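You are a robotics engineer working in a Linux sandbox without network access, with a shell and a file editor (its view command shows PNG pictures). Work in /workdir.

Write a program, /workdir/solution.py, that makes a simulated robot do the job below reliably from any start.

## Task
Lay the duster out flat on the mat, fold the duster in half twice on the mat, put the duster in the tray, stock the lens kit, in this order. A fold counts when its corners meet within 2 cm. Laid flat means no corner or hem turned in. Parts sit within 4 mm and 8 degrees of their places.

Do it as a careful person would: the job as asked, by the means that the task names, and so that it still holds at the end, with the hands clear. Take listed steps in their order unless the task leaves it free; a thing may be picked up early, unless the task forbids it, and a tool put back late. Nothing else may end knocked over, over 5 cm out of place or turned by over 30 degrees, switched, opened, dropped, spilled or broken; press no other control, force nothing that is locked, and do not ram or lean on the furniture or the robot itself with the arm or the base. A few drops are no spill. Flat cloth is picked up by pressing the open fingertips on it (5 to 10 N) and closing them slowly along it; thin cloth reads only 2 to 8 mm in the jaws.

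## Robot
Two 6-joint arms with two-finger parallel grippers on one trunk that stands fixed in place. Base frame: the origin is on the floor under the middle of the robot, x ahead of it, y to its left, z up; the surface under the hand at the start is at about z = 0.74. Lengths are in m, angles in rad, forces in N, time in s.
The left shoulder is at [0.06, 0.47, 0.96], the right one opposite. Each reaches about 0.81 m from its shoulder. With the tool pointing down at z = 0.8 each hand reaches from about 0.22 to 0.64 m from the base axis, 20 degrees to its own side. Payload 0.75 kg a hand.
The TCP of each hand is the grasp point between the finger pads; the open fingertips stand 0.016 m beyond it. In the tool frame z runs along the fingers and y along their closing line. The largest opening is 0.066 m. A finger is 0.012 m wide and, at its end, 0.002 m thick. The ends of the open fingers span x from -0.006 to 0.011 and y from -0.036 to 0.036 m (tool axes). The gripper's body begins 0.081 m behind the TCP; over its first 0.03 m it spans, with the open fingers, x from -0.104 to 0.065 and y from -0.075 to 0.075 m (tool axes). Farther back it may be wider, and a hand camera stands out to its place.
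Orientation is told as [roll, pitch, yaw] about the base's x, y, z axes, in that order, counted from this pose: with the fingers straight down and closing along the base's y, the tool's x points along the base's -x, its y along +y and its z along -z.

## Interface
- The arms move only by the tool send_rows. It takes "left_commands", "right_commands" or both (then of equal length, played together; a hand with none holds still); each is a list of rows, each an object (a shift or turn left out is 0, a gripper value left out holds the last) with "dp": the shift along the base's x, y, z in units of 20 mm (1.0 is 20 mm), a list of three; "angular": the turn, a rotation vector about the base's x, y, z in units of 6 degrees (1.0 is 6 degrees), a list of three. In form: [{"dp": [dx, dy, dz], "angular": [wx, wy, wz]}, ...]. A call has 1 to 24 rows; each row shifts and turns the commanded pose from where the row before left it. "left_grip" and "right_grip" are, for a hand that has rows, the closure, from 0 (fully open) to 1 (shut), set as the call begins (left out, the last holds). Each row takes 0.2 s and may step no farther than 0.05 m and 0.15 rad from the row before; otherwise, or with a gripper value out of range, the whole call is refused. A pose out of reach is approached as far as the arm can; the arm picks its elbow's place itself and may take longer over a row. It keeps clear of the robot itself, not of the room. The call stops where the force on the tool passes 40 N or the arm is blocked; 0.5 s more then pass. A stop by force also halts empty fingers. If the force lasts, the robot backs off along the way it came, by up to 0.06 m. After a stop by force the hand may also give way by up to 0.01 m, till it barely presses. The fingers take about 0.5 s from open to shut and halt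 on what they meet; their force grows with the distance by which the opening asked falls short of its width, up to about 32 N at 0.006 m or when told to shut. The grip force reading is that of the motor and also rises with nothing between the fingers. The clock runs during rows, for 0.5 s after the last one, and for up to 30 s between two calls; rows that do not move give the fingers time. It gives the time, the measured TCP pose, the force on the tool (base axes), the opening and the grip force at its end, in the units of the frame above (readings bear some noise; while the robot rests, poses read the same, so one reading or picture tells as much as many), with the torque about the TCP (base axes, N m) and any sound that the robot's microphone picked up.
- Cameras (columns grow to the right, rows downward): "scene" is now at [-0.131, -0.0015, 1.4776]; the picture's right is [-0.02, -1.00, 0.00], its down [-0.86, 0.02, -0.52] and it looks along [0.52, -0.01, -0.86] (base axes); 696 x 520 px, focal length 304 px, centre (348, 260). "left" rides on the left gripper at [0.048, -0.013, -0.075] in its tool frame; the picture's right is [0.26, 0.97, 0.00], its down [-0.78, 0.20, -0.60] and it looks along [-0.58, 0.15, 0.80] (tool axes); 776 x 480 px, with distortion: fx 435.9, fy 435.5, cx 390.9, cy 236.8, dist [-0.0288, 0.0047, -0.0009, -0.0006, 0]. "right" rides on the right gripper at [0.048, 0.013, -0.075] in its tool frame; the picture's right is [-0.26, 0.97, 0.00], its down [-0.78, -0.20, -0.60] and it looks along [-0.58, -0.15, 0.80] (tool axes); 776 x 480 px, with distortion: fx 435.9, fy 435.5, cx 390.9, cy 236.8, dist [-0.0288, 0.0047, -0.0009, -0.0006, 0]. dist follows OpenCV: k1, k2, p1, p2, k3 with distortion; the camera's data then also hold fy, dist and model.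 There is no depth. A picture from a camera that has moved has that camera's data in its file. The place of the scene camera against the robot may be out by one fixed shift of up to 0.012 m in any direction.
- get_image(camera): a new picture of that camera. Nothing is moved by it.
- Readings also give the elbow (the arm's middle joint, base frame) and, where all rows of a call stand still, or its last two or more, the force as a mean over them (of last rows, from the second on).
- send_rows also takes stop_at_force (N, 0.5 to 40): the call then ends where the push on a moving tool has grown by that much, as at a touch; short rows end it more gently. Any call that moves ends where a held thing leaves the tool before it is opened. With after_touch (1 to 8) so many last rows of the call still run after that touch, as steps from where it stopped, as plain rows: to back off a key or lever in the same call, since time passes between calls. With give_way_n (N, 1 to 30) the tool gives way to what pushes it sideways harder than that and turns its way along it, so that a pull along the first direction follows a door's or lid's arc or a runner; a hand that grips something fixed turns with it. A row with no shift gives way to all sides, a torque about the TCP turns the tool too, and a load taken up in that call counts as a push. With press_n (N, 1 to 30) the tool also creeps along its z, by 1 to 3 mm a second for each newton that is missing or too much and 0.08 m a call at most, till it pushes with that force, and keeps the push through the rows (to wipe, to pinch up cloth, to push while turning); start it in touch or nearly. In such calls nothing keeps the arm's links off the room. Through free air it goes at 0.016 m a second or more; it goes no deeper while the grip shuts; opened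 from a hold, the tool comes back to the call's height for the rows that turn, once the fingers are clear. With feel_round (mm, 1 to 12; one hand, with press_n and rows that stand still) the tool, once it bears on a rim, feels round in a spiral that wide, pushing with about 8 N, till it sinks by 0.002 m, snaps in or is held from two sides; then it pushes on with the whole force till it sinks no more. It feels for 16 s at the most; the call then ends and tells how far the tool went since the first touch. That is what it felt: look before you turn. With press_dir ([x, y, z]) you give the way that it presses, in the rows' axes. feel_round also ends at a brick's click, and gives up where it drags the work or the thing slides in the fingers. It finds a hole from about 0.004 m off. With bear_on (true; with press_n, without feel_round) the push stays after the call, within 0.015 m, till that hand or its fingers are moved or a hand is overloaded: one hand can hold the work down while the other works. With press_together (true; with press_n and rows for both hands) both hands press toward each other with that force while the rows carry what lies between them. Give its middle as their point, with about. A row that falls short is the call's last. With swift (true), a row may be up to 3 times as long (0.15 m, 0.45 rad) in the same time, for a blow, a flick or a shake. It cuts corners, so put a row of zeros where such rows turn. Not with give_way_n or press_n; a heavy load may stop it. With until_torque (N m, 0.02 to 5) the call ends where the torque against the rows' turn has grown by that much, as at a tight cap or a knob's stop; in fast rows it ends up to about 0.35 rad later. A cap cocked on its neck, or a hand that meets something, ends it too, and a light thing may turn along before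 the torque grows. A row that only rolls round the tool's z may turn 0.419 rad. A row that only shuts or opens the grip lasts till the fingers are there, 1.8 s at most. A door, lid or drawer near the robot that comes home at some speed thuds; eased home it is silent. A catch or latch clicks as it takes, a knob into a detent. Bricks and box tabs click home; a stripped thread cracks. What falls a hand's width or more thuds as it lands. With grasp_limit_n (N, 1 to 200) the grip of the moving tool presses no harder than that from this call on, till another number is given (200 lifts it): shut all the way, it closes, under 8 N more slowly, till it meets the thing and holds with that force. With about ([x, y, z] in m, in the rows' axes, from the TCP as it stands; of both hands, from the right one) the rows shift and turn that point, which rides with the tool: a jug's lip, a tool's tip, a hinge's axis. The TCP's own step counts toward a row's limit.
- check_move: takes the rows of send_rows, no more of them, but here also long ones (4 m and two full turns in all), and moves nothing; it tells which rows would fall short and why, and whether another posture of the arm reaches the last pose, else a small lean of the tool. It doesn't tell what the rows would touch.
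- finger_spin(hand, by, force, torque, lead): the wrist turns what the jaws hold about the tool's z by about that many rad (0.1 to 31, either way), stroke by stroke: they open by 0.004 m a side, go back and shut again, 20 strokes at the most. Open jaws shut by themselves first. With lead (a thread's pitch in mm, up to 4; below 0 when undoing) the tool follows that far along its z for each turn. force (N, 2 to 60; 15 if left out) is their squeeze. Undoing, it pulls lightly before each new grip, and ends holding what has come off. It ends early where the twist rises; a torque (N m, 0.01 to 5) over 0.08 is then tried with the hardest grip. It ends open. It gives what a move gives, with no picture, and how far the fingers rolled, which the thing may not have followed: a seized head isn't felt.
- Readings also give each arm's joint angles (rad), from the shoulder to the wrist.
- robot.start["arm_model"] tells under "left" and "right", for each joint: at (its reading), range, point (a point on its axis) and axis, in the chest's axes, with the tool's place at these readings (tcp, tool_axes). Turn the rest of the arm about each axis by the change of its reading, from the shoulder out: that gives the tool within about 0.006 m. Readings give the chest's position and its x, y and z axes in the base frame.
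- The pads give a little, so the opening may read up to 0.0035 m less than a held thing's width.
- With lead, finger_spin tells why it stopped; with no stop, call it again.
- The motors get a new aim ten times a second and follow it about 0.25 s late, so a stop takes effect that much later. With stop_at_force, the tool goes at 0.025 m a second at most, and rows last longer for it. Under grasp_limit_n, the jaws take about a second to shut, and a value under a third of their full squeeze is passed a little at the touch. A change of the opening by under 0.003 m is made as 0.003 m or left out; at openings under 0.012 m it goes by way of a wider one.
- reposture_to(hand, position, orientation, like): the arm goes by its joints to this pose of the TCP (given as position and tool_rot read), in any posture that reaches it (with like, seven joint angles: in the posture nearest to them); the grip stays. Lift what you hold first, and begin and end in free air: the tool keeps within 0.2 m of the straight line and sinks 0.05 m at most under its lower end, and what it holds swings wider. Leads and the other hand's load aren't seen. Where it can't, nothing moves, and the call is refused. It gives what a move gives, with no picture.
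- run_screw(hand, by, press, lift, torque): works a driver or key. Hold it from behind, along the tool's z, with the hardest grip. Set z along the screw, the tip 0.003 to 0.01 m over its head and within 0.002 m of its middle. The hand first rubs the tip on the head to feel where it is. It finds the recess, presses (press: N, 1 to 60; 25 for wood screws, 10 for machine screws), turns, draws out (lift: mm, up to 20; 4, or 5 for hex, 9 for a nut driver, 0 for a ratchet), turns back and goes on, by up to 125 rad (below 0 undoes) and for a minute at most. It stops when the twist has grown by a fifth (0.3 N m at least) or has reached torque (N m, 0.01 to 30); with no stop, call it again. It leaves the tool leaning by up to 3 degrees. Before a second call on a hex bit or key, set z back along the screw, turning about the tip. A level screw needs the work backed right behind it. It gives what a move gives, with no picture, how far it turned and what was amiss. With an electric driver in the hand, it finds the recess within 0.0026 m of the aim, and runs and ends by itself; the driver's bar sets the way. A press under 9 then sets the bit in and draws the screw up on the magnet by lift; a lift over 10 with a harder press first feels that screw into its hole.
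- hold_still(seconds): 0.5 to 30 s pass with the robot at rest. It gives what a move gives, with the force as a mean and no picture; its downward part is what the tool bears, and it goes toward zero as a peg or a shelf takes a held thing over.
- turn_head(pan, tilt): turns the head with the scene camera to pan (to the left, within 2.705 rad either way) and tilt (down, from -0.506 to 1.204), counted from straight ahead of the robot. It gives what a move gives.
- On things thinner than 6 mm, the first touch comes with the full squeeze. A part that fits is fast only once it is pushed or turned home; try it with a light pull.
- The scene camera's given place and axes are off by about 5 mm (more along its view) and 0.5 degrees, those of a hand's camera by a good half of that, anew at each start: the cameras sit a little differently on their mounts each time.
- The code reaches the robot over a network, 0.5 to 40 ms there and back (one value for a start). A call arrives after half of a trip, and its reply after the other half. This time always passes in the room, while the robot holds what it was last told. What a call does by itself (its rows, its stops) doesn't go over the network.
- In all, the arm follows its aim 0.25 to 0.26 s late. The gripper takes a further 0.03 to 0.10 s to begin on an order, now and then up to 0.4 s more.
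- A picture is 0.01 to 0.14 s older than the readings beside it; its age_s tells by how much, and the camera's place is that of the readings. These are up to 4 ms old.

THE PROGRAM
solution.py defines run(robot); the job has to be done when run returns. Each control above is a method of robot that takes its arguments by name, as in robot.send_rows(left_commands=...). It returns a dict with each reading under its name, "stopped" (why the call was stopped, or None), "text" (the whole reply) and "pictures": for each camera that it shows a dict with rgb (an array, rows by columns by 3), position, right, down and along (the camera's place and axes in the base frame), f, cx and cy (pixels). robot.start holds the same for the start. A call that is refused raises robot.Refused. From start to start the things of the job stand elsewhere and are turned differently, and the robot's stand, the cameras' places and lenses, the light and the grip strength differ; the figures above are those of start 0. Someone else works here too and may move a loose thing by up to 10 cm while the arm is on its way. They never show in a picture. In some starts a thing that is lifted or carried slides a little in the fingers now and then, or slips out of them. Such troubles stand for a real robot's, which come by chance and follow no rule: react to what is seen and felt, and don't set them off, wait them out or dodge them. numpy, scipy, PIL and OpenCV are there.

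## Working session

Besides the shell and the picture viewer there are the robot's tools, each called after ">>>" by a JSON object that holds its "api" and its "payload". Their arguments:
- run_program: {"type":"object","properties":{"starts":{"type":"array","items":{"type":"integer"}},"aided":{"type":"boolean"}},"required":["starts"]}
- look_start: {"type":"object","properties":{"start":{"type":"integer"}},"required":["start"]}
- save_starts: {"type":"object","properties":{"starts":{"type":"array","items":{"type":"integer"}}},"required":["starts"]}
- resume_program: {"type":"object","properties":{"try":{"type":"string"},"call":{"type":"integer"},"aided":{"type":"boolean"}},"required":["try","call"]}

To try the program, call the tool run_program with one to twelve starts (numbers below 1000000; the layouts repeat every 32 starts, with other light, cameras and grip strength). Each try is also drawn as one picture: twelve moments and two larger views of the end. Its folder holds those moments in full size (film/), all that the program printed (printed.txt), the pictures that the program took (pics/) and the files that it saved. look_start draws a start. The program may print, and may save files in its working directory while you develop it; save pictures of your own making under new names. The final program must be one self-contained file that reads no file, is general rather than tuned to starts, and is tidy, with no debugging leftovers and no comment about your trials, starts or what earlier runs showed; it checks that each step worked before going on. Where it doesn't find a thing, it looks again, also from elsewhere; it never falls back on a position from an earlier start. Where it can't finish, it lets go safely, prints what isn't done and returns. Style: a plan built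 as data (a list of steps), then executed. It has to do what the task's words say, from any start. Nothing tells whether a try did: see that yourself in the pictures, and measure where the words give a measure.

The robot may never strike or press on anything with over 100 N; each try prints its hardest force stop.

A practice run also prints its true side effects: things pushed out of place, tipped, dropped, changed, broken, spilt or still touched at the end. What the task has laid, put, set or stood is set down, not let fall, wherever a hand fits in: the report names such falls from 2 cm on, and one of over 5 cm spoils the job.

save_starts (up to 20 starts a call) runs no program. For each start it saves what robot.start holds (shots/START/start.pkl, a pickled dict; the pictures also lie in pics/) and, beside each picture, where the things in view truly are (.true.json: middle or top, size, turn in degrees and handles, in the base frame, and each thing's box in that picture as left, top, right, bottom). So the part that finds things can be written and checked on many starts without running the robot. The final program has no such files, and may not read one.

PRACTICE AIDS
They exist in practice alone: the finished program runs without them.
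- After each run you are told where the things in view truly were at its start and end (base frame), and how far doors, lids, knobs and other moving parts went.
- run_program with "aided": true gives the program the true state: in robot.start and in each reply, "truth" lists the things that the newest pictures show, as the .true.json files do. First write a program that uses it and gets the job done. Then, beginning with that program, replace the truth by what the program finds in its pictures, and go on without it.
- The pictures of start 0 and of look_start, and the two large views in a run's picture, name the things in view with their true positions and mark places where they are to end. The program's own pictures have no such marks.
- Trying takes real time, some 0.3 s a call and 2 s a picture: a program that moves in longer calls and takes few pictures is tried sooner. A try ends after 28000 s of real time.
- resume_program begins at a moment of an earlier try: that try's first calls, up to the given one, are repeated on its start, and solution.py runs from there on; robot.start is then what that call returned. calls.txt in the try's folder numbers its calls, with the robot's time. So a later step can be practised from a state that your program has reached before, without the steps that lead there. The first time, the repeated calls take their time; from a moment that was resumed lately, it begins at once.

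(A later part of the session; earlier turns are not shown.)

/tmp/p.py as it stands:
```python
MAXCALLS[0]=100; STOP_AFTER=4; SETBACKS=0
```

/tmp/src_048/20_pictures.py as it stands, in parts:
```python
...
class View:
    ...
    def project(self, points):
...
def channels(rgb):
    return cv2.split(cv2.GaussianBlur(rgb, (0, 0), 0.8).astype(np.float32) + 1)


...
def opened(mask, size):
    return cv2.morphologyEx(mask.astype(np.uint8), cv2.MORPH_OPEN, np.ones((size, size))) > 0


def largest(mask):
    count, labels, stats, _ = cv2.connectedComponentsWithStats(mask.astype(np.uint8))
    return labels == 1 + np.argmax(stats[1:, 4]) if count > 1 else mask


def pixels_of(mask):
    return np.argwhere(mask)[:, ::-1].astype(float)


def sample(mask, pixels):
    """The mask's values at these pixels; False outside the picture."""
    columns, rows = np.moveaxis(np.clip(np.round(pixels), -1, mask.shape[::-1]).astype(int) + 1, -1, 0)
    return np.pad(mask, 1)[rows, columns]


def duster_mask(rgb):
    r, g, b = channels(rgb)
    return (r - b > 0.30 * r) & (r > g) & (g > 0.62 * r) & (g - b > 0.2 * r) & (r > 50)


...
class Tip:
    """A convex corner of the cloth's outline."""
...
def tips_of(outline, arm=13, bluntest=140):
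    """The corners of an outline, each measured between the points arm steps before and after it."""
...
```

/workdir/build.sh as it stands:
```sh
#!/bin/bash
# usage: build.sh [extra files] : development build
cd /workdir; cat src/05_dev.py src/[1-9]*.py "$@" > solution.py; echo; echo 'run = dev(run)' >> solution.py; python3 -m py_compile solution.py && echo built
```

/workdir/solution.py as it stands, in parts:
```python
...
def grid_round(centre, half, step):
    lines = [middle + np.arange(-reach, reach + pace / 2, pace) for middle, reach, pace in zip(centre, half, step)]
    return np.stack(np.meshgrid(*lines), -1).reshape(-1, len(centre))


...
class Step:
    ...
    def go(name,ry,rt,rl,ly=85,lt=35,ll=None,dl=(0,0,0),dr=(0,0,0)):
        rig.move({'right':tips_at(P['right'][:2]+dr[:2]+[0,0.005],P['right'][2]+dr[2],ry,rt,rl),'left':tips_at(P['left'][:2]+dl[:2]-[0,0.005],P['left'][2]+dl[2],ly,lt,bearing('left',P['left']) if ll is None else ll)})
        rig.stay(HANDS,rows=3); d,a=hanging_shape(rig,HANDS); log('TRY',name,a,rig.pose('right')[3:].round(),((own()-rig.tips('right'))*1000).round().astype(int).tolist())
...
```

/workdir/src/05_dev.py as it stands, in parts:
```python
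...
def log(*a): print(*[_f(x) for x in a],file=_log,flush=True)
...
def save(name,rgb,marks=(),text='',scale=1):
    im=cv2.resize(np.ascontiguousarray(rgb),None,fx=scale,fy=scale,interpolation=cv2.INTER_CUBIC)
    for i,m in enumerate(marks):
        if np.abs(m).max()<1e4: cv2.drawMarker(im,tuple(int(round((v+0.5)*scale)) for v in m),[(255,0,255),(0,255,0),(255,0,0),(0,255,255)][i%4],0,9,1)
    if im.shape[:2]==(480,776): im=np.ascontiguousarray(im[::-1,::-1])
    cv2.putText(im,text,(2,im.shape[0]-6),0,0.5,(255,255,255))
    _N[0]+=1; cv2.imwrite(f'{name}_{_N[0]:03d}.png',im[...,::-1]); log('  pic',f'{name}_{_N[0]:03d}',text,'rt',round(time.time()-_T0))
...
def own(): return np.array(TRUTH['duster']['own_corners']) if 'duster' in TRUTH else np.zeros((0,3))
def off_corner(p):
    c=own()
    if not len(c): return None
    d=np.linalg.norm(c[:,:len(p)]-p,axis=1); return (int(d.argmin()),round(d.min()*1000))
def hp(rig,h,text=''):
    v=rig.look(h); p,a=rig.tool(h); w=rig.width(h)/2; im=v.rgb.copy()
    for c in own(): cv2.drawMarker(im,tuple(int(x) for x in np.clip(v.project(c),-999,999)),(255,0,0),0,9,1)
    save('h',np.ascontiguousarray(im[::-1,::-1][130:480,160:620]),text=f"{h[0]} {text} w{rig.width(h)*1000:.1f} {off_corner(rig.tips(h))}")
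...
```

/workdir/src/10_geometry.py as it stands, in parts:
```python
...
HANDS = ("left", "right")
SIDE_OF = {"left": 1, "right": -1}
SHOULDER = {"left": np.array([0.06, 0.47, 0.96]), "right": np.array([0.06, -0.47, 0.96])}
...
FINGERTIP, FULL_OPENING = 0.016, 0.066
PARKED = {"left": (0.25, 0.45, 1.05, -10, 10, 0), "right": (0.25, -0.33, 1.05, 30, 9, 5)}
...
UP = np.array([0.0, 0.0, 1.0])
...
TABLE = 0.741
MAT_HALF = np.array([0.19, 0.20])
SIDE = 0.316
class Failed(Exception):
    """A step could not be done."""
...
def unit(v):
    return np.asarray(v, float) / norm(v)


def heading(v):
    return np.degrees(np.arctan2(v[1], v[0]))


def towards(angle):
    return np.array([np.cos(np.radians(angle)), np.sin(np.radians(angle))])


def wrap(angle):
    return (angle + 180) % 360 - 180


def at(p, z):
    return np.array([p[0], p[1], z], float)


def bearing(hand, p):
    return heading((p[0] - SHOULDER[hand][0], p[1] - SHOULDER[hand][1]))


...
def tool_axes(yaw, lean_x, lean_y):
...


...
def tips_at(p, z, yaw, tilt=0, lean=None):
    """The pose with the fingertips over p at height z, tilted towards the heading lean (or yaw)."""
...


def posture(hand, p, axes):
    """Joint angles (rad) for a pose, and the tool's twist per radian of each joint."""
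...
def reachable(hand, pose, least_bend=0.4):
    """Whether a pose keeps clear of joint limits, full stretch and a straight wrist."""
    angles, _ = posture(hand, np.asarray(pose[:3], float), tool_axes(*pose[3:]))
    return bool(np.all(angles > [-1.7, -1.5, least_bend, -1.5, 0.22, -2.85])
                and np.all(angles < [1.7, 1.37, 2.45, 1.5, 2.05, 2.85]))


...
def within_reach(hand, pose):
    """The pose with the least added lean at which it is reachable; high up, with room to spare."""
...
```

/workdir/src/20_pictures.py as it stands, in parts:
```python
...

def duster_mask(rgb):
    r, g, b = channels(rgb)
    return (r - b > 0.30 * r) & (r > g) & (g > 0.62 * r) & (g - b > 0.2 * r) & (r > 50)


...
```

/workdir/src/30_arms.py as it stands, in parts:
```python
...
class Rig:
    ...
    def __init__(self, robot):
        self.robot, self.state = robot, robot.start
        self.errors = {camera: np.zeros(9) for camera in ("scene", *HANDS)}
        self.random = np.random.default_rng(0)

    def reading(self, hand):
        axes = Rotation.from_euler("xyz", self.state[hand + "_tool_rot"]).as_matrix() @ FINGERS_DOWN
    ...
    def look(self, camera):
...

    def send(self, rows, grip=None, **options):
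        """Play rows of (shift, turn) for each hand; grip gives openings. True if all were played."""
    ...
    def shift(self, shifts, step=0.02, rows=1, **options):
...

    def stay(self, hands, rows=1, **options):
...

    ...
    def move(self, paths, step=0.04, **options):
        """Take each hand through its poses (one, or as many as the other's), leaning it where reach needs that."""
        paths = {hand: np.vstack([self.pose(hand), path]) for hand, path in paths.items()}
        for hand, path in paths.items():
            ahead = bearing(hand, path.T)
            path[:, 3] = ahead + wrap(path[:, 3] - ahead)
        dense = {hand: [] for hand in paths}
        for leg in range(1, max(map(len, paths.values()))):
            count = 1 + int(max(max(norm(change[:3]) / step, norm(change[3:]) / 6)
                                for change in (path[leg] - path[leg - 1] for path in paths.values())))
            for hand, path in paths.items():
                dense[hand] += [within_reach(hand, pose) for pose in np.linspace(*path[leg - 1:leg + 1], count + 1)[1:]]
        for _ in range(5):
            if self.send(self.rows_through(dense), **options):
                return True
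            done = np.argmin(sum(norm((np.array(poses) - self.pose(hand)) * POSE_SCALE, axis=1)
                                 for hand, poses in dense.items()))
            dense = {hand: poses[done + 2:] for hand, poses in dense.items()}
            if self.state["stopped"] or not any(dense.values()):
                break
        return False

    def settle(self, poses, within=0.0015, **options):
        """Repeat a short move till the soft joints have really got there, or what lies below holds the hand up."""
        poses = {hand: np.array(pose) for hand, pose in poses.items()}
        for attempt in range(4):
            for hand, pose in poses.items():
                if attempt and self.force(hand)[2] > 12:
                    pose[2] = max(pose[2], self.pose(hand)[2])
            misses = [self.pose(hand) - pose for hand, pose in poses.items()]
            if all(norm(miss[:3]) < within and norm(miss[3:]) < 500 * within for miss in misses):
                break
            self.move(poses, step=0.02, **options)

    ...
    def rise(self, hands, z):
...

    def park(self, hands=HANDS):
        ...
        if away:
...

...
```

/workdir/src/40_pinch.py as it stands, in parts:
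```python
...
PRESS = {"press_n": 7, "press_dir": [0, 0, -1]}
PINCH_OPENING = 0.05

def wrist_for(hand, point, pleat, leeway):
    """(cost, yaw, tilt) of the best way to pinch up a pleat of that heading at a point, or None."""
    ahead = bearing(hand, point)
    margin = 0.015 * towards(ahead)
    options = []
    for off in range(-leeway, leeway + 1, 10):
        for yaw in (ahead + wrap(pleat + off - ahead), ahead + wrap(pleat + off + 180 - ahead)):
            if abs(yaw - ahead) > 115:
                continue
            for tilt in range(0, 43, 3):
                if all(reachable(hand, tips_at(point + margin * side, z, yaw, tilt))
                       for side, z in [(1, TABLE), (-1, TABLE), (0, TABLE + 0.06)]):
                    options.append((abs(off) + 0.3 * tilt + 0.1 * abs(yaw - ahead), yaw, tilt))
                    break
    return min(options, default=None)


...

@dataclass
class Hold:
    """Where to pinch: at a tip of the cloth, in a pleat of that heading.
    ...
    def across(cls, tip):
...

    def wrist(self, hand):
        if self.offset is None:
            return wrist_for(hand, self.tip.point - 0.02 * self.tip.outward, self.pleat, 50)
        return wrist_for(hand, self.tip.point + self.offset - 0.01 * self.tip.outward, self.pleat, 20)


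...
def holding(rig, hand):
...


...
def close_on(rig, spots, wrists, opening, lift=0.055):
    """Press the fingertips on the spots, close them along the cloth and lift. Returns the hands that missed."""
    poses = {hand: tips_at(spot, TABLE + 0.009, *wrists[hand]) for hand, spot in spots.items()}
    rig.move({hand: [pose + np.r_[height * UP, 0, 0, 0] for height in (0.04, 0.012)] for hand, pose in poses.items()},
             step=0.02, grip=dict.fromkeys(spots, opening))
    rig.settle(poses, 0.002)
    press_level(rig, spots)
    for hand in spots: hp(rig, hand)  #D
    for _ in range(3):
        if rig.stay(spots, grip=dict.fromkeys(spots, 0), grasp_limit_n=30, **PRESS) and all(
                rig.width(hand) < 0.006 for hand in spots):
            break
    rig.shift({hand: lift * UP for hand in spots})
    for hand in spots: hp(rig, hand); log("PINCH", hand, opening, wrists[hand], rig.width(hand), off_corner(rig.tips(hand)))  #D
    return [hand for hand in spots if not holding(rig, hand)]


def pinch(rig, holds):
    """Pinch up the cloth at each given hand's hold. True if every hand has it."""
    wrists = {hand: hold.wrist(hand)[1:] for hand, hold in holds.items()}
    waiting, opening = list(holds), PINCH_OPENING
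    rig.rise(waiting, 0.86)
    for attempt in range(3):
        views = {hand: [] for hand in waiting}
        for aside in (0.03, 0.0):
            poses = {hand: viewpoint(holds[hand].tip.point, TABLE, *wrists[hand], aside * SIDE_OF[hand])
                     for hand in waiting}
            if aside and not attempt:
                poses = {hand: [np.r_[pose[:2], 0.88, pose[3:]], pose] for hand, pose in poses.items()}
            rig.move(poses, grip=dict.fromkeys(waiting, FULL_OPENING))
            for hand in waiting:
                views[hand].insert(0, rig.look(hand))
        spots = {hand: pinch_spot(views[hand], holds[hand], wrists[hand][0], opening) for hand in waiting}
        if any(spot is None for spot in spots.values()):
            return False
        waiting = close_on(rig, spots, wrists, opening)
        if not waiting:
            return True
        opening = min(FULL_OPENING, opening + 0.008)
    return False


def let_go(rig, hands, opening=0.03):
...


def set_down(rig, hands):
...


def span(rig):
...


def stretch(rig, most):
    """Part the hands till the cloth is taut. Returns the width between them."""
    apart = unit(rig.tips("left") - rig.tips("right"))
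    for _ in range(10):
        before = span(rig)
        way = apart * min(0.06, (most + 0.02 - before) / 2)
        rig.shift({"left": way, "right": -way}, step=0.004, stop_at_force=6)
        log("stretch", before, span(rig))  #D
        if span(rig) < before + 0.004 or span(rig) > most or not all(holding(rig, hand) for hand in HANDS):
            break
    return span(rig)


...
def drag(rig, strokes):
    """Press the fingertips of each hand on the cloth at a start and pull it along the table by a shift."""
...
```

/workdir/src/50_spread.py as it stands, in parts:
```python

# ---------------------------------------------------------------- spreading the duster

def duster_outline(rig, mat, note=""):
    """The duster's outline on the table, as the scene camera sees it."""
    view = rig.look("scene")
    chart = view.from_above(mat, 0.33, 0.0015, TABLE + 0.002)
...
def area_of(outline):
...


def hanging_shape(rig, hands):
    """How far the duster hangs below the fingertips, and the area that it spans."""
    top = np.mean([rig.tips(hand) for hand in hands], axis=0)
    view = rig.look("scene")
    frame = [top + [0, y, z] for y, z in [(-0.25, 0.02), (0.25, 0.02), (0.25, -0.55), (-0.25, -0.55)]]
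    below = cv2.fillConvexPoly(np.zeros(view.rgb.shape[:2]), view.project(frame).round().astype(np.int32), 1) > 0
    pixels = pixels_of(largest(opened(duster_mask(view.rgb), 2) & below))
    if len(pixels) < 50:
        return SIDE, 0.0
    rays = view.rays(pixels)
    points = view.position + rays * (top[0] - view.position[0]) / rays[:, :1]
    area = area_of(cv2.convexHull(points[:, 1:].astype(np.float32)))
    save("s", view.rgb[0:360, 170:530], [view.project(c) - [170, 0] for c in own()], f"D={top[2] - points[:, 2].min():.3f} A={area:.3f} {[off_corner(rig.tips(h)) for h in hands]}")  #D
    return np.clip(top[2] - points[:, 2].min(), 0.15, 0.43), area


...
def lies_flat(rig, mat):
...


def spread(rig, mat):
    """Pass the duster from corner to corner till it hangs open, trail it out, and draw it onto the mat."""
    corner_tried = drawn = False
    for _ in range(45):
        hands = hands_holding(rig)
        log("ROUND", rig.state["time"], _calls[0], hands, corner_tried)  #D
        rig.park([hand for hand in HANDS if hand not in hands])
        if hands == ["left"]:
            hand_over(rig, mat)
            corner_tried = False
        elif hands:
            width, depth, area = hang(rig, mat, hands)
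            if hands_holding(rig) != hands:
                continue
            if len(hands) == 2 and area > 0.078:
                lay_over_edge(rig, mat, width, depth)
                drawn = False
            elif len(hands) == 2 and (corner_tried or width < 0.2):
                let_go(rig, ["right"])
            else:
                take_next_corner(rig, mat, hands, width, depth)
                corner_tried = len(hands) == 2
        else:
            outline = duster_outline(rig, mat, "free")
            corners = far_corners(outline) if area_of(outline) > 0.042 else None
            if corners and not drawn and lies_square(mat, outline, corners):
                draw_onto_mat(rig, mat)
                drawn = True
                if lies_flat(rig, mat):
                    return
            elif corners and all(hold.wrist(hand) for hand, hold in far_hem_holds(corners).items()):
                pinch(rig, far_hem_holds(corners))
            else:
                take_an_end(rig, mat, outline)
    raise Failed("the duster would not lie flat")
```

```bash
cd /workdir; cp -r src /tmp/src_bak_b; python3 - <<'E'
import re
def sub(f,a,b):
    s=open(f).read(); assert s.count(a)==1,(f,a,s.count(a)); open(f,'w').write(s.replace(a,b))
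sub('src/10_geometry.py','''    return bool(np.all(angles > [-1.7, -1.5, least_bend, -1.5, 0.22, -2.85])
                and np.all(angles < [1.7, 1.37, 2.45, 1.5, 2.05, 2.85]))''','''    roll = 2.7 if pose[2] > 0.9 else 1.5
    return bool(np.all(angles > [-1.7, -1.5, least_bend, -roll, 0.22, -2.85])
                and np.all(angles < [1.7, 1.37, 2.45, roll, 2.05, 2.85]))''')
sub('src/30_arms.py','''        self.random = np.random.default_rng(0)
''','''        self.random = np.random.default_rng(0)
        self.trail = dict.fromkeys(HANDS, 1)  # 1 where held cloth leaves the jaws towards the heading yaw, else -1
''')
sub('src/30_arms.py','''            if self.state["stopped"] or not any(dense.values()):
                break''','''            if "left the tool" not in (self.state["stopped"] or "left the tool") or not any(dense.values()):
                break''')
sub('src/40_pinch.py','''def wrist_for(hand, point, pleat, leeway):''','''def wrist_for(hand, point, pleat, leeway, least_tilt=0):''')
sub('src/40_pinch.py','''for tilt in range(0, 43, 3):''','''for tilt in range(least_tilt, 40, 3):''')
sub('src/40_pinch.py','''        return wrist_for(hand, self.tip.point + self.offset - 0.01 * self.tip.outward, self.pleat, 20)''',
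'''        return wrist_for(hand, self.tip.point + self.offset - 0.01 * self.tip.outward, self.pleat, 20, 15)''')
sub('src/40_pinch.py','''    rig.shift({hand: lift * UP for hand in spots})
''','''    rig.shift({hand: lift * UP for hand in spots}, grip=dict.fromkeys(spots, 0), grasp_limit_n=200)
''')
sub('src/40_pinch.py','''    rig.rise(waiting, 0.86)
    for attempt in range(3):
        views''','''    for hand, hold in holds.items():
        rig.trail[hand] = -np.sign(hold.tip.outward @ towards(wrists[hand][0]))
    rig.rise(waiting, 0.86)
    for attempt in range(3):
        views''')
s=open('src/40_pinch.py').read()
s=s[:s.index('def stretch(')]+'''def drag(rig, hand, start, shift):
    """Press the shut fingertips on the cloth at a start and pull it along the table by a shift."""
    farthest = max(start, start + shift, key=lambda p: norm(p - SHOULDER[hand][:2]))
    reach = wrist_for(hand, farthest, bearing(hand, farthest), 0)
    if reach is None:
        return
    rig.rise([hand], 0.82)
    rig.move({hand: [tips_at(start, z, *reach[1:]) for z in (0.82, TABLE + 0.025)]}, grip={hand: 0})
    rig.settle({hand: tips_at(start, TABLE + 0.008, *reach[1:])}, 0.004)
    rig.stay([hand], rows=7, **PRESS)
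    begun, pieces = rig.tips(hand)[:2], 1 + int(norm(shift) / 0.04)
    for piece in range(1, pieces + 3):
        way = begun + shift * min(1, piece / pieces) - rig.tips(hand)[:2]
        if piece > pieces and norm(way) < 0.004:
            break
        rig.shift({hand: at(way, 0)}, step=0.008, **PRESS)
    rig.move({hand: rig.pose(hand) + np.r_[0.06 * UP, 0, 0, 0]}, step=0.02)
'''
open('src/40_pinch.py','w').write(s)

old=open('src/50_spread.py').read()
head=old[:old.index('def hanging_shape(')]
sheet=old[old.index('@dataclass\nclass Sheet'):old.index('def spread(rig, mat)')]
new='''def hanging_cloth(view, top, axis):
    """The places of the cloth that hangs below top, if it lay in the plane square to that axis of the base."""
    pixels = pixels_of(opened(duster_mask(view.rgb, 0.45), 3))
    if len(pixels) < 50:
        return np.zeros((0, 3))
    rays = view.rays(pixels)
    points = view.position + rays * (top[axis] - view.position[axis]) / rays[:, [axis]]
    inside = (np.abs(points - top + 0.25 * UP) < 0.27).all(1)
    mask = np.zeros(view.rgb.shape[:2], bool)
    mask[tuple(pixels[inside, ::-1].astype(int).T)] = True
    return points[sample(largest(mask), pixels)]


def hanging_shape(rig, hands):
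    """How far the duster hangs below the fingertips, and the area that it spans."""
    top = np.mean([rig.tips(hand) for hand in hands], axis=0)
    view = rig.look("scene")
    points = hanging_cloth(view, top, 0)
    if len(points) < 50:
        return SIDE, 0.0
    area = area_of(cv2.convexHull(points[:, 1:].astype(np.float32)))
    save("s", view.rgb[0:360, 170:530], [view.project(c) - [170, 0] for c in own()], f"D={top[2] - points[:, 2].min():.3f} A={area:.3f} {[off_corner(rig.tips(h)) for h in hands]}"); log("HANG", top, own() - top, span(rig), [(rig.width(h), rig.state[h + "_grip_force"]) for h in hands])  #D
    return np.clip(top[2] - points[:, 2].min(), 0.15, 0.43), area


def hands_holding(rig):
    return [hand for hand in HANDS if holding(rig, hand)]


def near_edge(mat):
    return mat[0] - MAT_HALF[0] - 0.025


def in_the_open(mat, point):
    """Whether a place is clear of the tray and of the table's edge."""
    return point[1] > mat[1] - MAT_HALF[1] + 0.005 and point[0] > near_edge(mat) + 0.01


def take_an_end(rig, mat, outline):
    """Pinch any end of the duster, or else its middle, with the hand that gets there best."""
    options = [(tip.angle + Hold.across(tip).wrist(hand)[0] + 50 * rig.random.random(), hand, tip)
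               for tip in tips_of(outline, bluntest=160) for hand in HANDS
               if in_the_open(mat, tip.point - 0.015) and Hold.across(tip).wrist(hand)]
    if options:
        _, hand, tip = min(options, key=lambda option: option[0])
        pinch(rig, {hand: Hold.across(tip)})
        return
    middle = max(grid_round(outline.mean(0), [0.06, 0.06], [0.01, 0.01]),
                 key=lambda p: cv2.pointPolygonTest(outline.astype(np.float32), p.tolist(), True))
    for hand in HANDS:
        wrist = wrist_for(hand, middle, bearing(hand, middle), 20)
        if wrist:
            close_on(rig, {hand: middle}, {hand: wrist[1:]}, PINCH_OPENING)
            return
    raise Failed("the duster is out of reach")


def dangle(rig, hand):
    """Let the duster hang from one raised hand, and shake it out. Returns how far it hangs."""
    top = np.array([0.39, 0.08 * SIDE_OF[hand], 1.40])
    ahead, now = bearing(hand, top), rig.pose(hand)
    raised = tips_at(top, top[2], ahead - 90 * SIDE_OF[hand] * rig.trail[hand], 72, ahead)
    rig.move({hand: [np.r_[now[:2], max(now[2], 1.05), now[3:]], raised]})
    for shakes in (0, 3, 3):
        if shakes:
            rig.send({hand: [(0.12 * way * UP, np.zeros(3)) for way in (-1, 0, 1, 0) * shakes]}, swift=True)
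        rig.stay([hand], rows=8)
        length, _ = hanging_shape(rig, [hand])
        if length > 0.36:
            break
    return length


def level_at(hand, point, back=0.0):
    """The pose with level fingers that point across the table, their tips that far short of a point."""
    yaw = -90 * SIDE_OF[hand]
    return np.r_[point - (back + FINGERTIP) * at(towards(yaw), 0), yaw, 90 * towards(yaw)]


def lowest_tip(rig, hand, tip, above):
    """The middle of the hanging cloth that far above its lowest tip, from two sides; None if it is not seen."""
    sights = []
    for aside in (0.09, 0.0):
        for lower in (0.02, 0.08):
            pose = level_at(hand, tip + [aside, 0, -lower], 0.11)
            pose[2] = max(pose[2], 0.92)
            rig.move({hand: pose}, grip={hand: FULL_OPENING})
            view = rig.look(hand)
            points = hanging_cloth(view, tip + 0.2 * UP, 1)
            if len(points) < 200:
                save("a", view.rgb, text="none")  #D
                return None
            tip = points[points[:, 2] < points[:, 2].min() + 0.003].mean(0)
            save("a", view.rgb, [view.project(tip), view.project(own()[own()[:, 2].argmin()])] if len(own()) else [], f"{hand[0]} {off_corner(tip)}")  #D
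            if view.project(tip - 0.005 * UP)[1] > 0:
                break
        sights.append((view.position, unit(tip - view.position)))
    (one, towards_one), (two, towards_two) = sights
    ranges = np.linalg.lstsq(np.c_[towards_one, -towards_two], two - one, rcond=None)[0]
    tip = two + towards_two * np.clip(ranges[1], 0.13, 0.30)
    points = hanging_cloth(view, tip + 0.2 * UP, 1)
    band = points[np.abs(points[:, 2] - tip[2] - above) < 0.003]
    band = band[np.abs(band[:, 0] - tip[0]) < 0.04]
    log("TIP", tip, own()[own()[:, 2].argmin()] - tip if len(own()) else None, ranges, norm(one + ranges[0] * towards_one - two - ranges[1] * towards_two), np.ptp(band[:, 0]) if len(band) else None, rig.state[hand + "_joint angles"])  #D
    return (band.min(0) + band.max(0)) / 2 if len(band) else None


def take_lowest_tip(rig, holder):
    """Dangle the duster and take its lowest tip, which is a corner, with the other hand. True if both hold it."""
    taker = HANDS[holder == "left"]
    length = dangle(rig, holder)
    rig.trail[taker] = 1
    for above in (0.018, 0.026, 0.036):
        if not holding(rig, holder):
            break
        spot = lowest_tip(rig, taker, rig.tips(holder) - length * UP, above)
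        if spot is None:
            continue
        rig.settle({taker: level_at(taker, spot, 0.05)}, 0.004)
        rig.move({taker: level_at(taker, spot, -0.026)}, step=0.015)
        rig.settle({taker: level_at(taker, spot, -0.026)}, 0.004)
        hp(rig, taker, "air")  #D
        rig.stay([taker], grip={taker: 0}, grasp_limit_n=200)
        rig.stay([taker], rows=2)
        hp(rig, taker, "air"); sv2(rig); log("AIR", taker, rig.width(taker), rig.state[taker + "_grip_force"], off_corner(rig.tips(taker)), (own()[off_corner(rig.tips(taker))[0]] - rig.tips(taker)) if len(own()) else None, span(rig))  #D
        if holding(rig, taker):
            return holding(rig, holder)
        rig.move({taker: level_at(taker, spot, 0.11)}, grip={taker: FULL_OPENING})
    return False


def hand_over(rig, mat, holder):
    """Pass the duster on by its lowest corner, unless the hands then hold it by a whole diagonal."""
    if not take_lowest_tip(rig, holder):
        if hands_holding(rig) == [holder]:
            rig.park([HANDS[holder == "left"]])
            put_down(rig, mat, holder)
    elif span(rig) < DIAGONAL:
        hold_abreast(rig, mat, 0.9 * span(rig))
        rig.stay([holder], grip={holder: FULL_OPENING})
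        rig.shift({holder: np.array([0, 0.06 * SIDE_OF[holder], 0.04])})


def put_down(rig, mat, hand):
    """Lower the duster from one hand onto the middle of the mat."""
    place = np.array([mat[0] - 0.08, min(mat[1], 0.12) if hand == "right" else mat[1]])
    yaw = bearing(hand, place)
    rig.move({hand: [tips_at(place + [0.04, 0], 1.2, yaw, 30), tips_at(place, TABLE + 0.04, yaw, 15)]})
    let_go(rig, [hand], FULL_OPENING)


def abreast(rig, y, width, x, z, tilt, lean=None):
    """Poses for the hands on a line across the table, the right one at y."""
    places = {"left": (x, y + width), "right": (x, y)}
    return {hand: tips_at(p, z, -87 * SIDE_OF[hand] * rig.trail[hand], tilt, bearing(hand, p) if lean is None else lean)
            for hand, p in places.items()}


def hold_abreast(rig, mat, width):
    hung = abreast(rig, min(mat[1] - 0.14, 0.06), width, mat[0] - 0.04, 1.17, 35)
    lift = np.r_[max(0, 0.88 - min(rig.pose(hand)[2] for hand in HANDS)) * UP, 0, 0, 0]
    rig.move({hand: [rig.pose(hand) + lift, hung[hand]] for hand in HANDS})
    rig.settle(hung, 0.004)


def right_reach(y, distance):
    """How far ahead a place at y is when it has that distance from the right shoulder."""
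    return SHOULDER["right"][0] + np.sqrt(distance ** 2 - (y - SHOULDER["right"][1]) ** 2)


def lay(rig, y, width, depth, touch, ending):
    """Let the hanging cloth touch down at x = touch, and trail it towards the robot through the last stations.

    True if both hands still hold it.
    """
    touch = min(touch, right_reach(y, 0.755))
    log("LAY", width, depth, y, touch)  #D
    stations = [(touch, TABLE + depth + 0.04, 35), (touch - 0.06, TABLE + depth - 0.03, 35), *ending]
    for part in (stations[:1], stations[1:]):
        poses = [abreast(rig, y, width, *station) for station in part]
        rig.move({hand: [pose[hand] for pose in poses] for hand in HANDS}, step=0.025)
        if len(hands_holding(rig)) < 2:
            return False
    return True


def lay_short(rig, mat, y, width, depth, far):
    """Trail the hanging cloth down so that its lower end lies flat at x = far."""
    near = near_edge(mat) + 0.025
    rest = max(0.02, depth - (far - near))
    return lay(rig, y, width, depth, far + 0.08, [(near + 0.03, TABLE + rest + 0.03, 25), (near, TABLE + rest, 25)])


def take_next_corner(rig, mat, width, depth):
    """Lay down the triangle that hangs from a diagonal, and take its apex with the left hand."""
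    y = np.clip(max(mat[1] - 0.15, 0.03), mat[1] - 0.18, mat[1] + 0.25 - width)
    if not lay_short(rig, mat, y, width, depth, near_edge(mat) + 0.025 + min(depth, 0.24)):
        return
    set_down(rig, ["left"])
    rig.park(["left"])
    held, options = rig.tips("right")[:2], []
    for tip in tips_of(duster_outline(rig, mat, "laid")):
        hem = tip.point - held
        if hem[0] > 0.08 and norm(hem) > 0.22 and Hold.across(tip).wrist("left"):
            options.append((max(0, abs(norm(hem) - SIDE + 0.015) - 0.015) * 1000
                            + 0.5 * abs(tip.angle - 90) + 0.5 * heading(hem), tip))
    log("NEXT", [(cost, tip.point, norm(tip.point - held), tip.angle, off_corner(tip.point)) for cost, tip in options])  #D
    if options:
        pinch(rig, {"left": Hold.across(min(options, key=lambda option: option[0])[1])})
    else:
        set_down(rig, ["right"])


def lay_over_edge(rig, mat, width, depth):
    """Trail the hanging cloth out till its held hem is past the table's edge, where it unfurls when let go."""
    edge = near_edge(mat)
    if not lay(rig, mat[1] - 0.16, width, depth, edge + 0.40,
               [(edge + 0.03, TABLE + 0.08, 10), (edge - 0.035, TABLE + 0.06, 20, 180), (edge - 0.035, TABLE + 0.016, 30, 180)]):
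        return False
    rig.look("scene"); log("OVER", own())  #D
    rig.stay(HANDS, grip=dict.fromkeys(HANDS, 0.03))
    rig.shift({hand: np.array([0.04, 0, 0.08]) for hand in HANDS})
    return True


def hem_holds(mat, outline):
    """Holds at both ends of the cleanest hem that the hands can reach, in pleats that run along it; or None."""
    tips = [tip for tip in tips_of(outline, bluntest=135) if in_the_open(mat, tip.point)]
    options = []
    for left, right in permutations(tips, 2):
        hem = left.point - right.point
        outward = towards(heading(hem) - 90)
        outward *= np.sign((left.point - outline.mean(0)) @ outward)
        beyond = (outline - left.point) @ outward
        if 0.22 < norm(hem) < 0.335 and -20 < heading(hem) < 130 and beyond.max() < 0.04 and beyond.min() < -0.1:
            sag = norm(outline - (left.point + right.point) / 2, axis=1).min()
            cost = 1000 * abs(norm(hem) - SIDE) + 0.5 * (abs(left.angle - 90) + abs(right.angle - 90)) + 500 * (beyond.max() + sag)
            options.append((cost + 0.1 * abs(heading(hem) - 90), {
                hand: Hold(Tip(tip.point, unit(outward + SIDE_OF[hand] * unit(hem)), 90), heading(hem),
                           -0.005 * outward - 0.02 * SIDE_OF[hand] * unit(hem)) for hand, tip in zip(HANDS, (left, right))}))
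    log("HEMS", [(cost, [off_corner(hold.tip.point) for hold in holds.values()], [bool(hold.wrist(hand)) for hand, hold in holds.items()]) for cost, holds in options])  #D
    return next((holds for cost, holds in sorted(options, key=lambda option: option[0])
                 if cost < 120 and all(hold.wrist(hand) for hand, hold in holds.items())), None)


def draw_onto_mat(rig, mat):
    """Pull the duster onto the mat by the middle of its far hem."""
    goal = mat + [SIDE - MAT_HALF[0] + 0.008, -0.03]
    for _ in range(2):
        rig.park()
        outline = duster_outline(rig, mat, "draw")
        middle = np.mean([outline[np.argmax(outline @ [1, side])] for side in (1, -1)], axis=0)
        middle = outline[np.argmin(norm(outline - middle, axis=1))]
        log("DRAW", middle, goal - middle)  #D
        if goal[0] - middle[0] < 0.012:
            break
        drag(rig, "left", middle - [0.012, 0], goal - middle)


'''
tail='''def spread(rig, mat):
    """Pass the duster from corner to corner till it hangs open, trail it out, and draw it onto the mat."""
    retakes = 0
    for _ in range(70):
        hands = hands_holding(rig)
        log("ROUND", rig.state["time"], _calls[0], hands, retakes)  #D
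        rig.park([hand for hand in HANDS if hand not in hands])
        if len(hands) == 1:
            hand_over(rig, mat, hands[0])
            retakes = 0
        elif hands:
            width = span(rig) + 0.003
            hold_abreast(rig, mat, width)
            depth, area = hanging_shape(rig, HANDS)
            if hands_holding(rig) != hands:
                continue
            if width > DIAGONAL:
                take_next_corner(rig, mat, width, depth)
            elif area > 0.086:
                if lay_over_edge(rig, mat, width, depth):
                    draw_onto_mat(rig, mat)
                    if lies_flat(rig, mat):
                        return
            elif area > 0.06 and retakes < 3:
                y = mat[1] - 0.155
                if lay_short(rig, mat, y, width, depth, min(near_edge(mat) + 0.23, right_reach(y, 0.68))):
                    set_down(rig, HANDS)
            else:
                let_go(rig, [HANDS[rig.random.random() > 0.6]], FULL_OPENING)
        else:
            outline = duster_outline(rig, mat, "free")
            holds = hem_holds(mat, outline) if area_of(outline) > 0.03 and retakes < 4 else None
            if holds:
                pinch(rig, holds)
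                retakes += 1
            else:
                take_an_end(rig, mat, outline)
    raise Failed("the duster would not lie flat")
'''
head=head.replace('spreading the duster\n','spreading the duster\n\nDIAGONAL = 0.375\n\n',1)
open('src/50_spread.py','w').write(head+new+sheet+tail)
sub('src/20_pictures.py','''def duster_mask(rgb):
    r, g, b = channels(rgb)
    return (r - b > 0.30 * r)''','''def duster_mask(rgb, strength=0.30):
    r, g, b = channels(rgb)
    return (r - b > strength * r)''')
open('src/05_dev.py','a').write("def sv2(rig,t=''): save('s',rig.look('scene').rgb[0:360,170:530],text=t)\n")
E
echo "MAXCALLS[0]=620; STOP_AFTER=4; SETBACKS=0" > /tmp/p.py; ./build.sh /tmp/p.py; grep -n "stretch\|stroke_wrist\|far_corners" src/*.py | head; cd /tmp && python3 - <<'E'
import sys; sys.path.insert(0,'/workdir')
from solution import *
np.set_printoptions(precision=2,suppress=True,linewidth=200)
def chk(hand,poses,name):
    path=np.array(poses,float); ahead=bearing(hand,path.T); path[:,3]=ahead+wrap(path[:,3]-ahead)
    print(name,hand)
    for a,b in zip(path,path[1:]):
        for p in np.linspace(a,b,6)[1:]:
            q=within_reach(hand,p); print('  ',p,posture(hand,q[:3],tool_axes(*q[3:]))[0],'LEANT %.0f'%norm(q[4:]-p[4:]) if norm(q-p)>1e-6 else '')
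class R: trail={'left':1,'right':1}
for z in (0.95,1.2):
    tip=np.array([0.39,0.08,z])
    chk('right',[PARKED['right'],level_at('right',tip+[0.09,0,-0.02],0.11),level_at('right',tip,-0.026),abreast(R,-0.05,0.42,0.42,1.17,35)['right']],'take')
tip=np.array([0.39,-0.08,0.95])
chk('left',[PARKED['left'],level_at('left',tip+[0.09,0,-0.02],0.11),level_at('left',tip,-0.026),abreast(R,0.05,0.42,0.42,1.17,35)['left']],'take')
top=np.array([0.39,0.08,1.4]); ah=bearing('left',top)
chk('left',[(0.45,0.1,1.05,-40,10,-10),tips_at(top,1.4,ah-90,72,ah),abreast(R,0.05,0.42,0.42,1.17,35)['left']],'hold')
E
```

```text
built
src/10_geometry.py:115:    """Whether a pose keeps clear of joint limits, full stretch and a straight wrist."""
take right
   [ 0.3  -0.27  1.03 42.    7.2  22.  ] [ 0.52 -0.17  1.91  0.3   1.11 -0.3 ] 
   [ 0.34 -0.22  1.   54.    5.4  39.  ] [ 0.45  0.05  1.9   0.73  0.92 -0.87] 
   [ 0.39 -0.16  0.98 66.    3.6  56.  ] [ 0.43  0.32  1.82  1.23  0.89 -1.51] 
   [ 0.43 -0.1   0.95 78.    1.8  73.  ] [ 0.44  0.63  1.64  1.64  1.03 -2.04] 
   [ 0.48 -0.05  0.93 90.    0.   90.  ] [ 0.49  0.98  1.33  1.91  1.21 -2.37] 
   [ 0.46 -0.02  0.93 90.    0.   90.  ] [ 0.56  0.96  1.34  1.97  1.17 -2.39] 
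   [ 0.44  0.01  0.94 90.    0.   90.  ] [ 0.63  0.95  1.34  2.02  1.12 -2.4 ] 
   [ 0.43  0.04  0.94 90.    0.   90.  ] [ 0.7   0.95  1.33  2.07  1.06 -2.41] 
   [ 0.41  0.06  0.95 90.    0.   90.  ] [ 0.76  0.96  1.3   2.12  1.01 -2.42] 
   [ 0.39  0.09  0.95 90.    0.   90.  ] [ 0.83  0.97  1.27  2.16  0.95 -2.43] 
   [ 0.39  0.06  1.   89.4   4.56 77.31] [ 0.81  0.73  1.35  1.84  0.72 -2.15] 
   [ 0.4   0.03  1.04 88.8   9.11 64.63] [ 0.8   0.57  1.3   1.25  0.6  -1.6 ] 
   [ 0.4   0.01  1.09 88.2  13.67 51.94] [ 0.81  0.48  1.16  0.62  0.73 -1.03] 
   [ 0.41 -0.02  1.14 87.6  18.22 39.26] [ 0.84  0.47  0.92  0.24  1.03 -0.74] 
   [ 0.41 -0.05  1.19 87.   22.78 26.57] [ 0.87  0.45  0.77 -0.01  1.2  -0.65] LEANT 6
take right
   [ 0.3  -0.27  1.08 42.    7.2  22.  ] [ 0.52 -0.18  1.76  0.28  1.27 -0.25] 
   [ 0.34 -0.22  1.1  54.    5.4  39.  ] [ 0.45 -0.02  1.62  0.61  1.19 -0.62] 
   [ 0.39 -0.16  1.13 66.    3.6  56.  ] [ 0.43  0.16  1.48  0.95  1.12 -0.99] 
   [ 0.43 -0.1   1.15 78.    1.8  73.  ] [ 0.44  0.37  1.31  1.29  1.09 -1.36] 
   [ 0.48 -0.05  1.18 90.    0.   90.  ] [ 0.49  0.62  1.05  1.62  1.08 -1.68] 
   [ 0.46 -0.02  1.18 90.    0.   90.  ] [ 0.56  0.61  1.05  1.63  1.01 -1.68] 
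   [ 0.44  0.01  1.19 90.    0.   90.  ] [ 0.63  0.61  1.04  1.63  0.95 -1.66] 
   [ 0.43  0.04  1.19 90.    0.   90.  ] [ 0.7   0.62  1.01  1.62  0.88 -1.65] 
   [ 0.41  0.06  1.2  90.    0.   90.  ] [ 0.76  0.64  0.97  1.6   0.81 -1.62] 
   [ 0.39  0.09  1.2  90.    0.   90.  ] [ 0.83  0.66  0.91  1.57  0.74 -1.58] 
   [ 0.39  0.06  1.2  89.4   4.56 77.31] [ 0.81  0.58  0.91  1.16  0.76 -1.25] 
   [ 0.4   0.03  1.19 88.8   9.11 64.63] [ 0.8   0.54  0.85  0.77  0.87 -0.98] 
   [ 0.4   0.01  1.19 88.2  13.67 51.94] [ 0.81  0.52  0.76  0.47  1.04 -0.79] 
   [ 0.41 -0.02  1.19 87.6  18.22 39.26] [ 0.84  0.47  0.79  0.23  1.09 -0.71] LEANT 4
   [ 0.41 -0.05  1.19 87.   22.78 26.57] [ 0.87  0.45  0.77 -0.01  1.2  -0.65] LEANT 6
take left
   [  0.3    0.37   1.03 -26.     8.   -18.  ] [-0.19 -0.28  1.98 -0.3   1.25  0.34] 
   [  0.34   0.29   1.   -42.     6.   -36.  ] [-0.24 -0.04  1.96 -0.68  1.05  0.79] 
   [  0.39   0.21   0.98 -58.     4.   -54.  ] [-0.31  0.26  1.88 -1.15  0.97  1.39] 
   [  0.43   0.13   0.95 -74.     2.   -72.  ] [-0.39  0.6   1.69 -1.6   1.05  1.97] 
   [  0.48   0.05   0.93 -90.     0.   -90.  ] [-0.49  0.98  1.33 -1.91  1.21  2.37] 
   [  0.46   0.02   0.93 -90.     0.   -90.  ] [-0.56  0.96  1.34 -1.97  1.17  2.39] 
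   [  0.44  -0.01   0.94 -90.     0.   -90.  ] [-0.63  0.95  1.34 -2.02  1.12  2.4 ] 
   [  0.43  -0.04   0.94 -90.     0.   -90.  ] [-0.7   0.95  1.33 -2.07  1.06  2.41] 
   [  0.41  -0.06   0.95 -90.     0.   -90.  ] [-0.76  0.96  1.3  -2.12  1.01  2.42] 
   [  0.39  -0.09   0.95 -90.     0.   -90.  ] [-0.83  0.97  1.27 -2.16  0.95  2.43] 
   [  0.39   0.02   1.   -89.4    7.   -72.  ] [-0.69  0.54  1.61 -1.74  0.75  2.18] 
   [  0.4    0.13   1.04 -88.8   14.   -54.  ] [-0.54  0.21  1.71 -1.06  0.73  1.67] 
   [  0.4    0.24   1.09 -88.2   21.   -36.  ] [-0.38 -0.01  1.67 -0.53  0.94  1.35] 
   [  0.41   0.36   1.14 -87.6   28.   -18.  ] [-0.21 -0.12  1.56 -0.21  1.16  1.35] 
   [  0.41   0.47   1.18 -87.    35.     0.  ] [-0.01 -0.17  1.45  0.01  1.25  1.5 ] 
hold left
   [  0.44   0.1    1.12 -59.95  17.3  -18.99] [-0.77  0.52  0.8  -0.03  1.38  0.28] 
   [  0.42   0.1    1.19 -79.91  24.6  -27.99] [-0.79  0.4   0.79 -0.04  1.3   0.6 ] 
   [  0.41   0.09   1.26 -99.86  31.9  -36.98] [-0.81  0.3   0.8  -0.04  1.16  0.93] LEANT 2
   [   0.39    0.09    1.33 -119.81   39.21  -45.97] [-0.84  0.23  0.77 -0.02  1.02  1.25] LEANT 4
   [   0.38    0.09    1.4  -139.76   46.51  -54.96] [-0.88  0.18  0.76  0.01  0.8   1.56] LEANT 8
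   [   0.38    0.17    1.36 -129.21   44.21  -43.97] [-0.73  0.12  0.77 -0.05  1.17  1.51] 
   [   0.39    0.24    1.32 -118.66   41.9   -32.98] [-0.56 -0.01  0.98 -0.09  1.25  1.49] 
   [   0.4     0.32    1.27 -108.11   39.6   -21.99] [-0.38 -0.1   1.16 -0.09  1.3   1.5 ] 
   [  0.4    0.39   1.23 -97.55  37.3  -10.99] [-0.19 -0.15  1.31 -0.06  1.31  1.51] 
   [  0.41   0.47   1.18 -87.    35.     0.  ] [-0.01 -0.17  1.45  0.01  1.25  1.5 ] 
```

```bash
cd /workdir; python3 - <<'E'
s=open('src/30_arms.py').read()
s=s.replace("poses = {hand: np.array(pose) for hand, pose in poses.items()}\n        for attempt","poses = {hand: np.array(within_reach(hand, pose)) for hand, pose in poses.items()}\n        for attempt")
open('src/30_arms.py','w').write(s)
E
echo "MAXCALLS[0]=140; STOP_AFTER=4; SETBACKS=0" > /tmp/p.py; ./build.sh /tmp/p.py
```

```text
built
```

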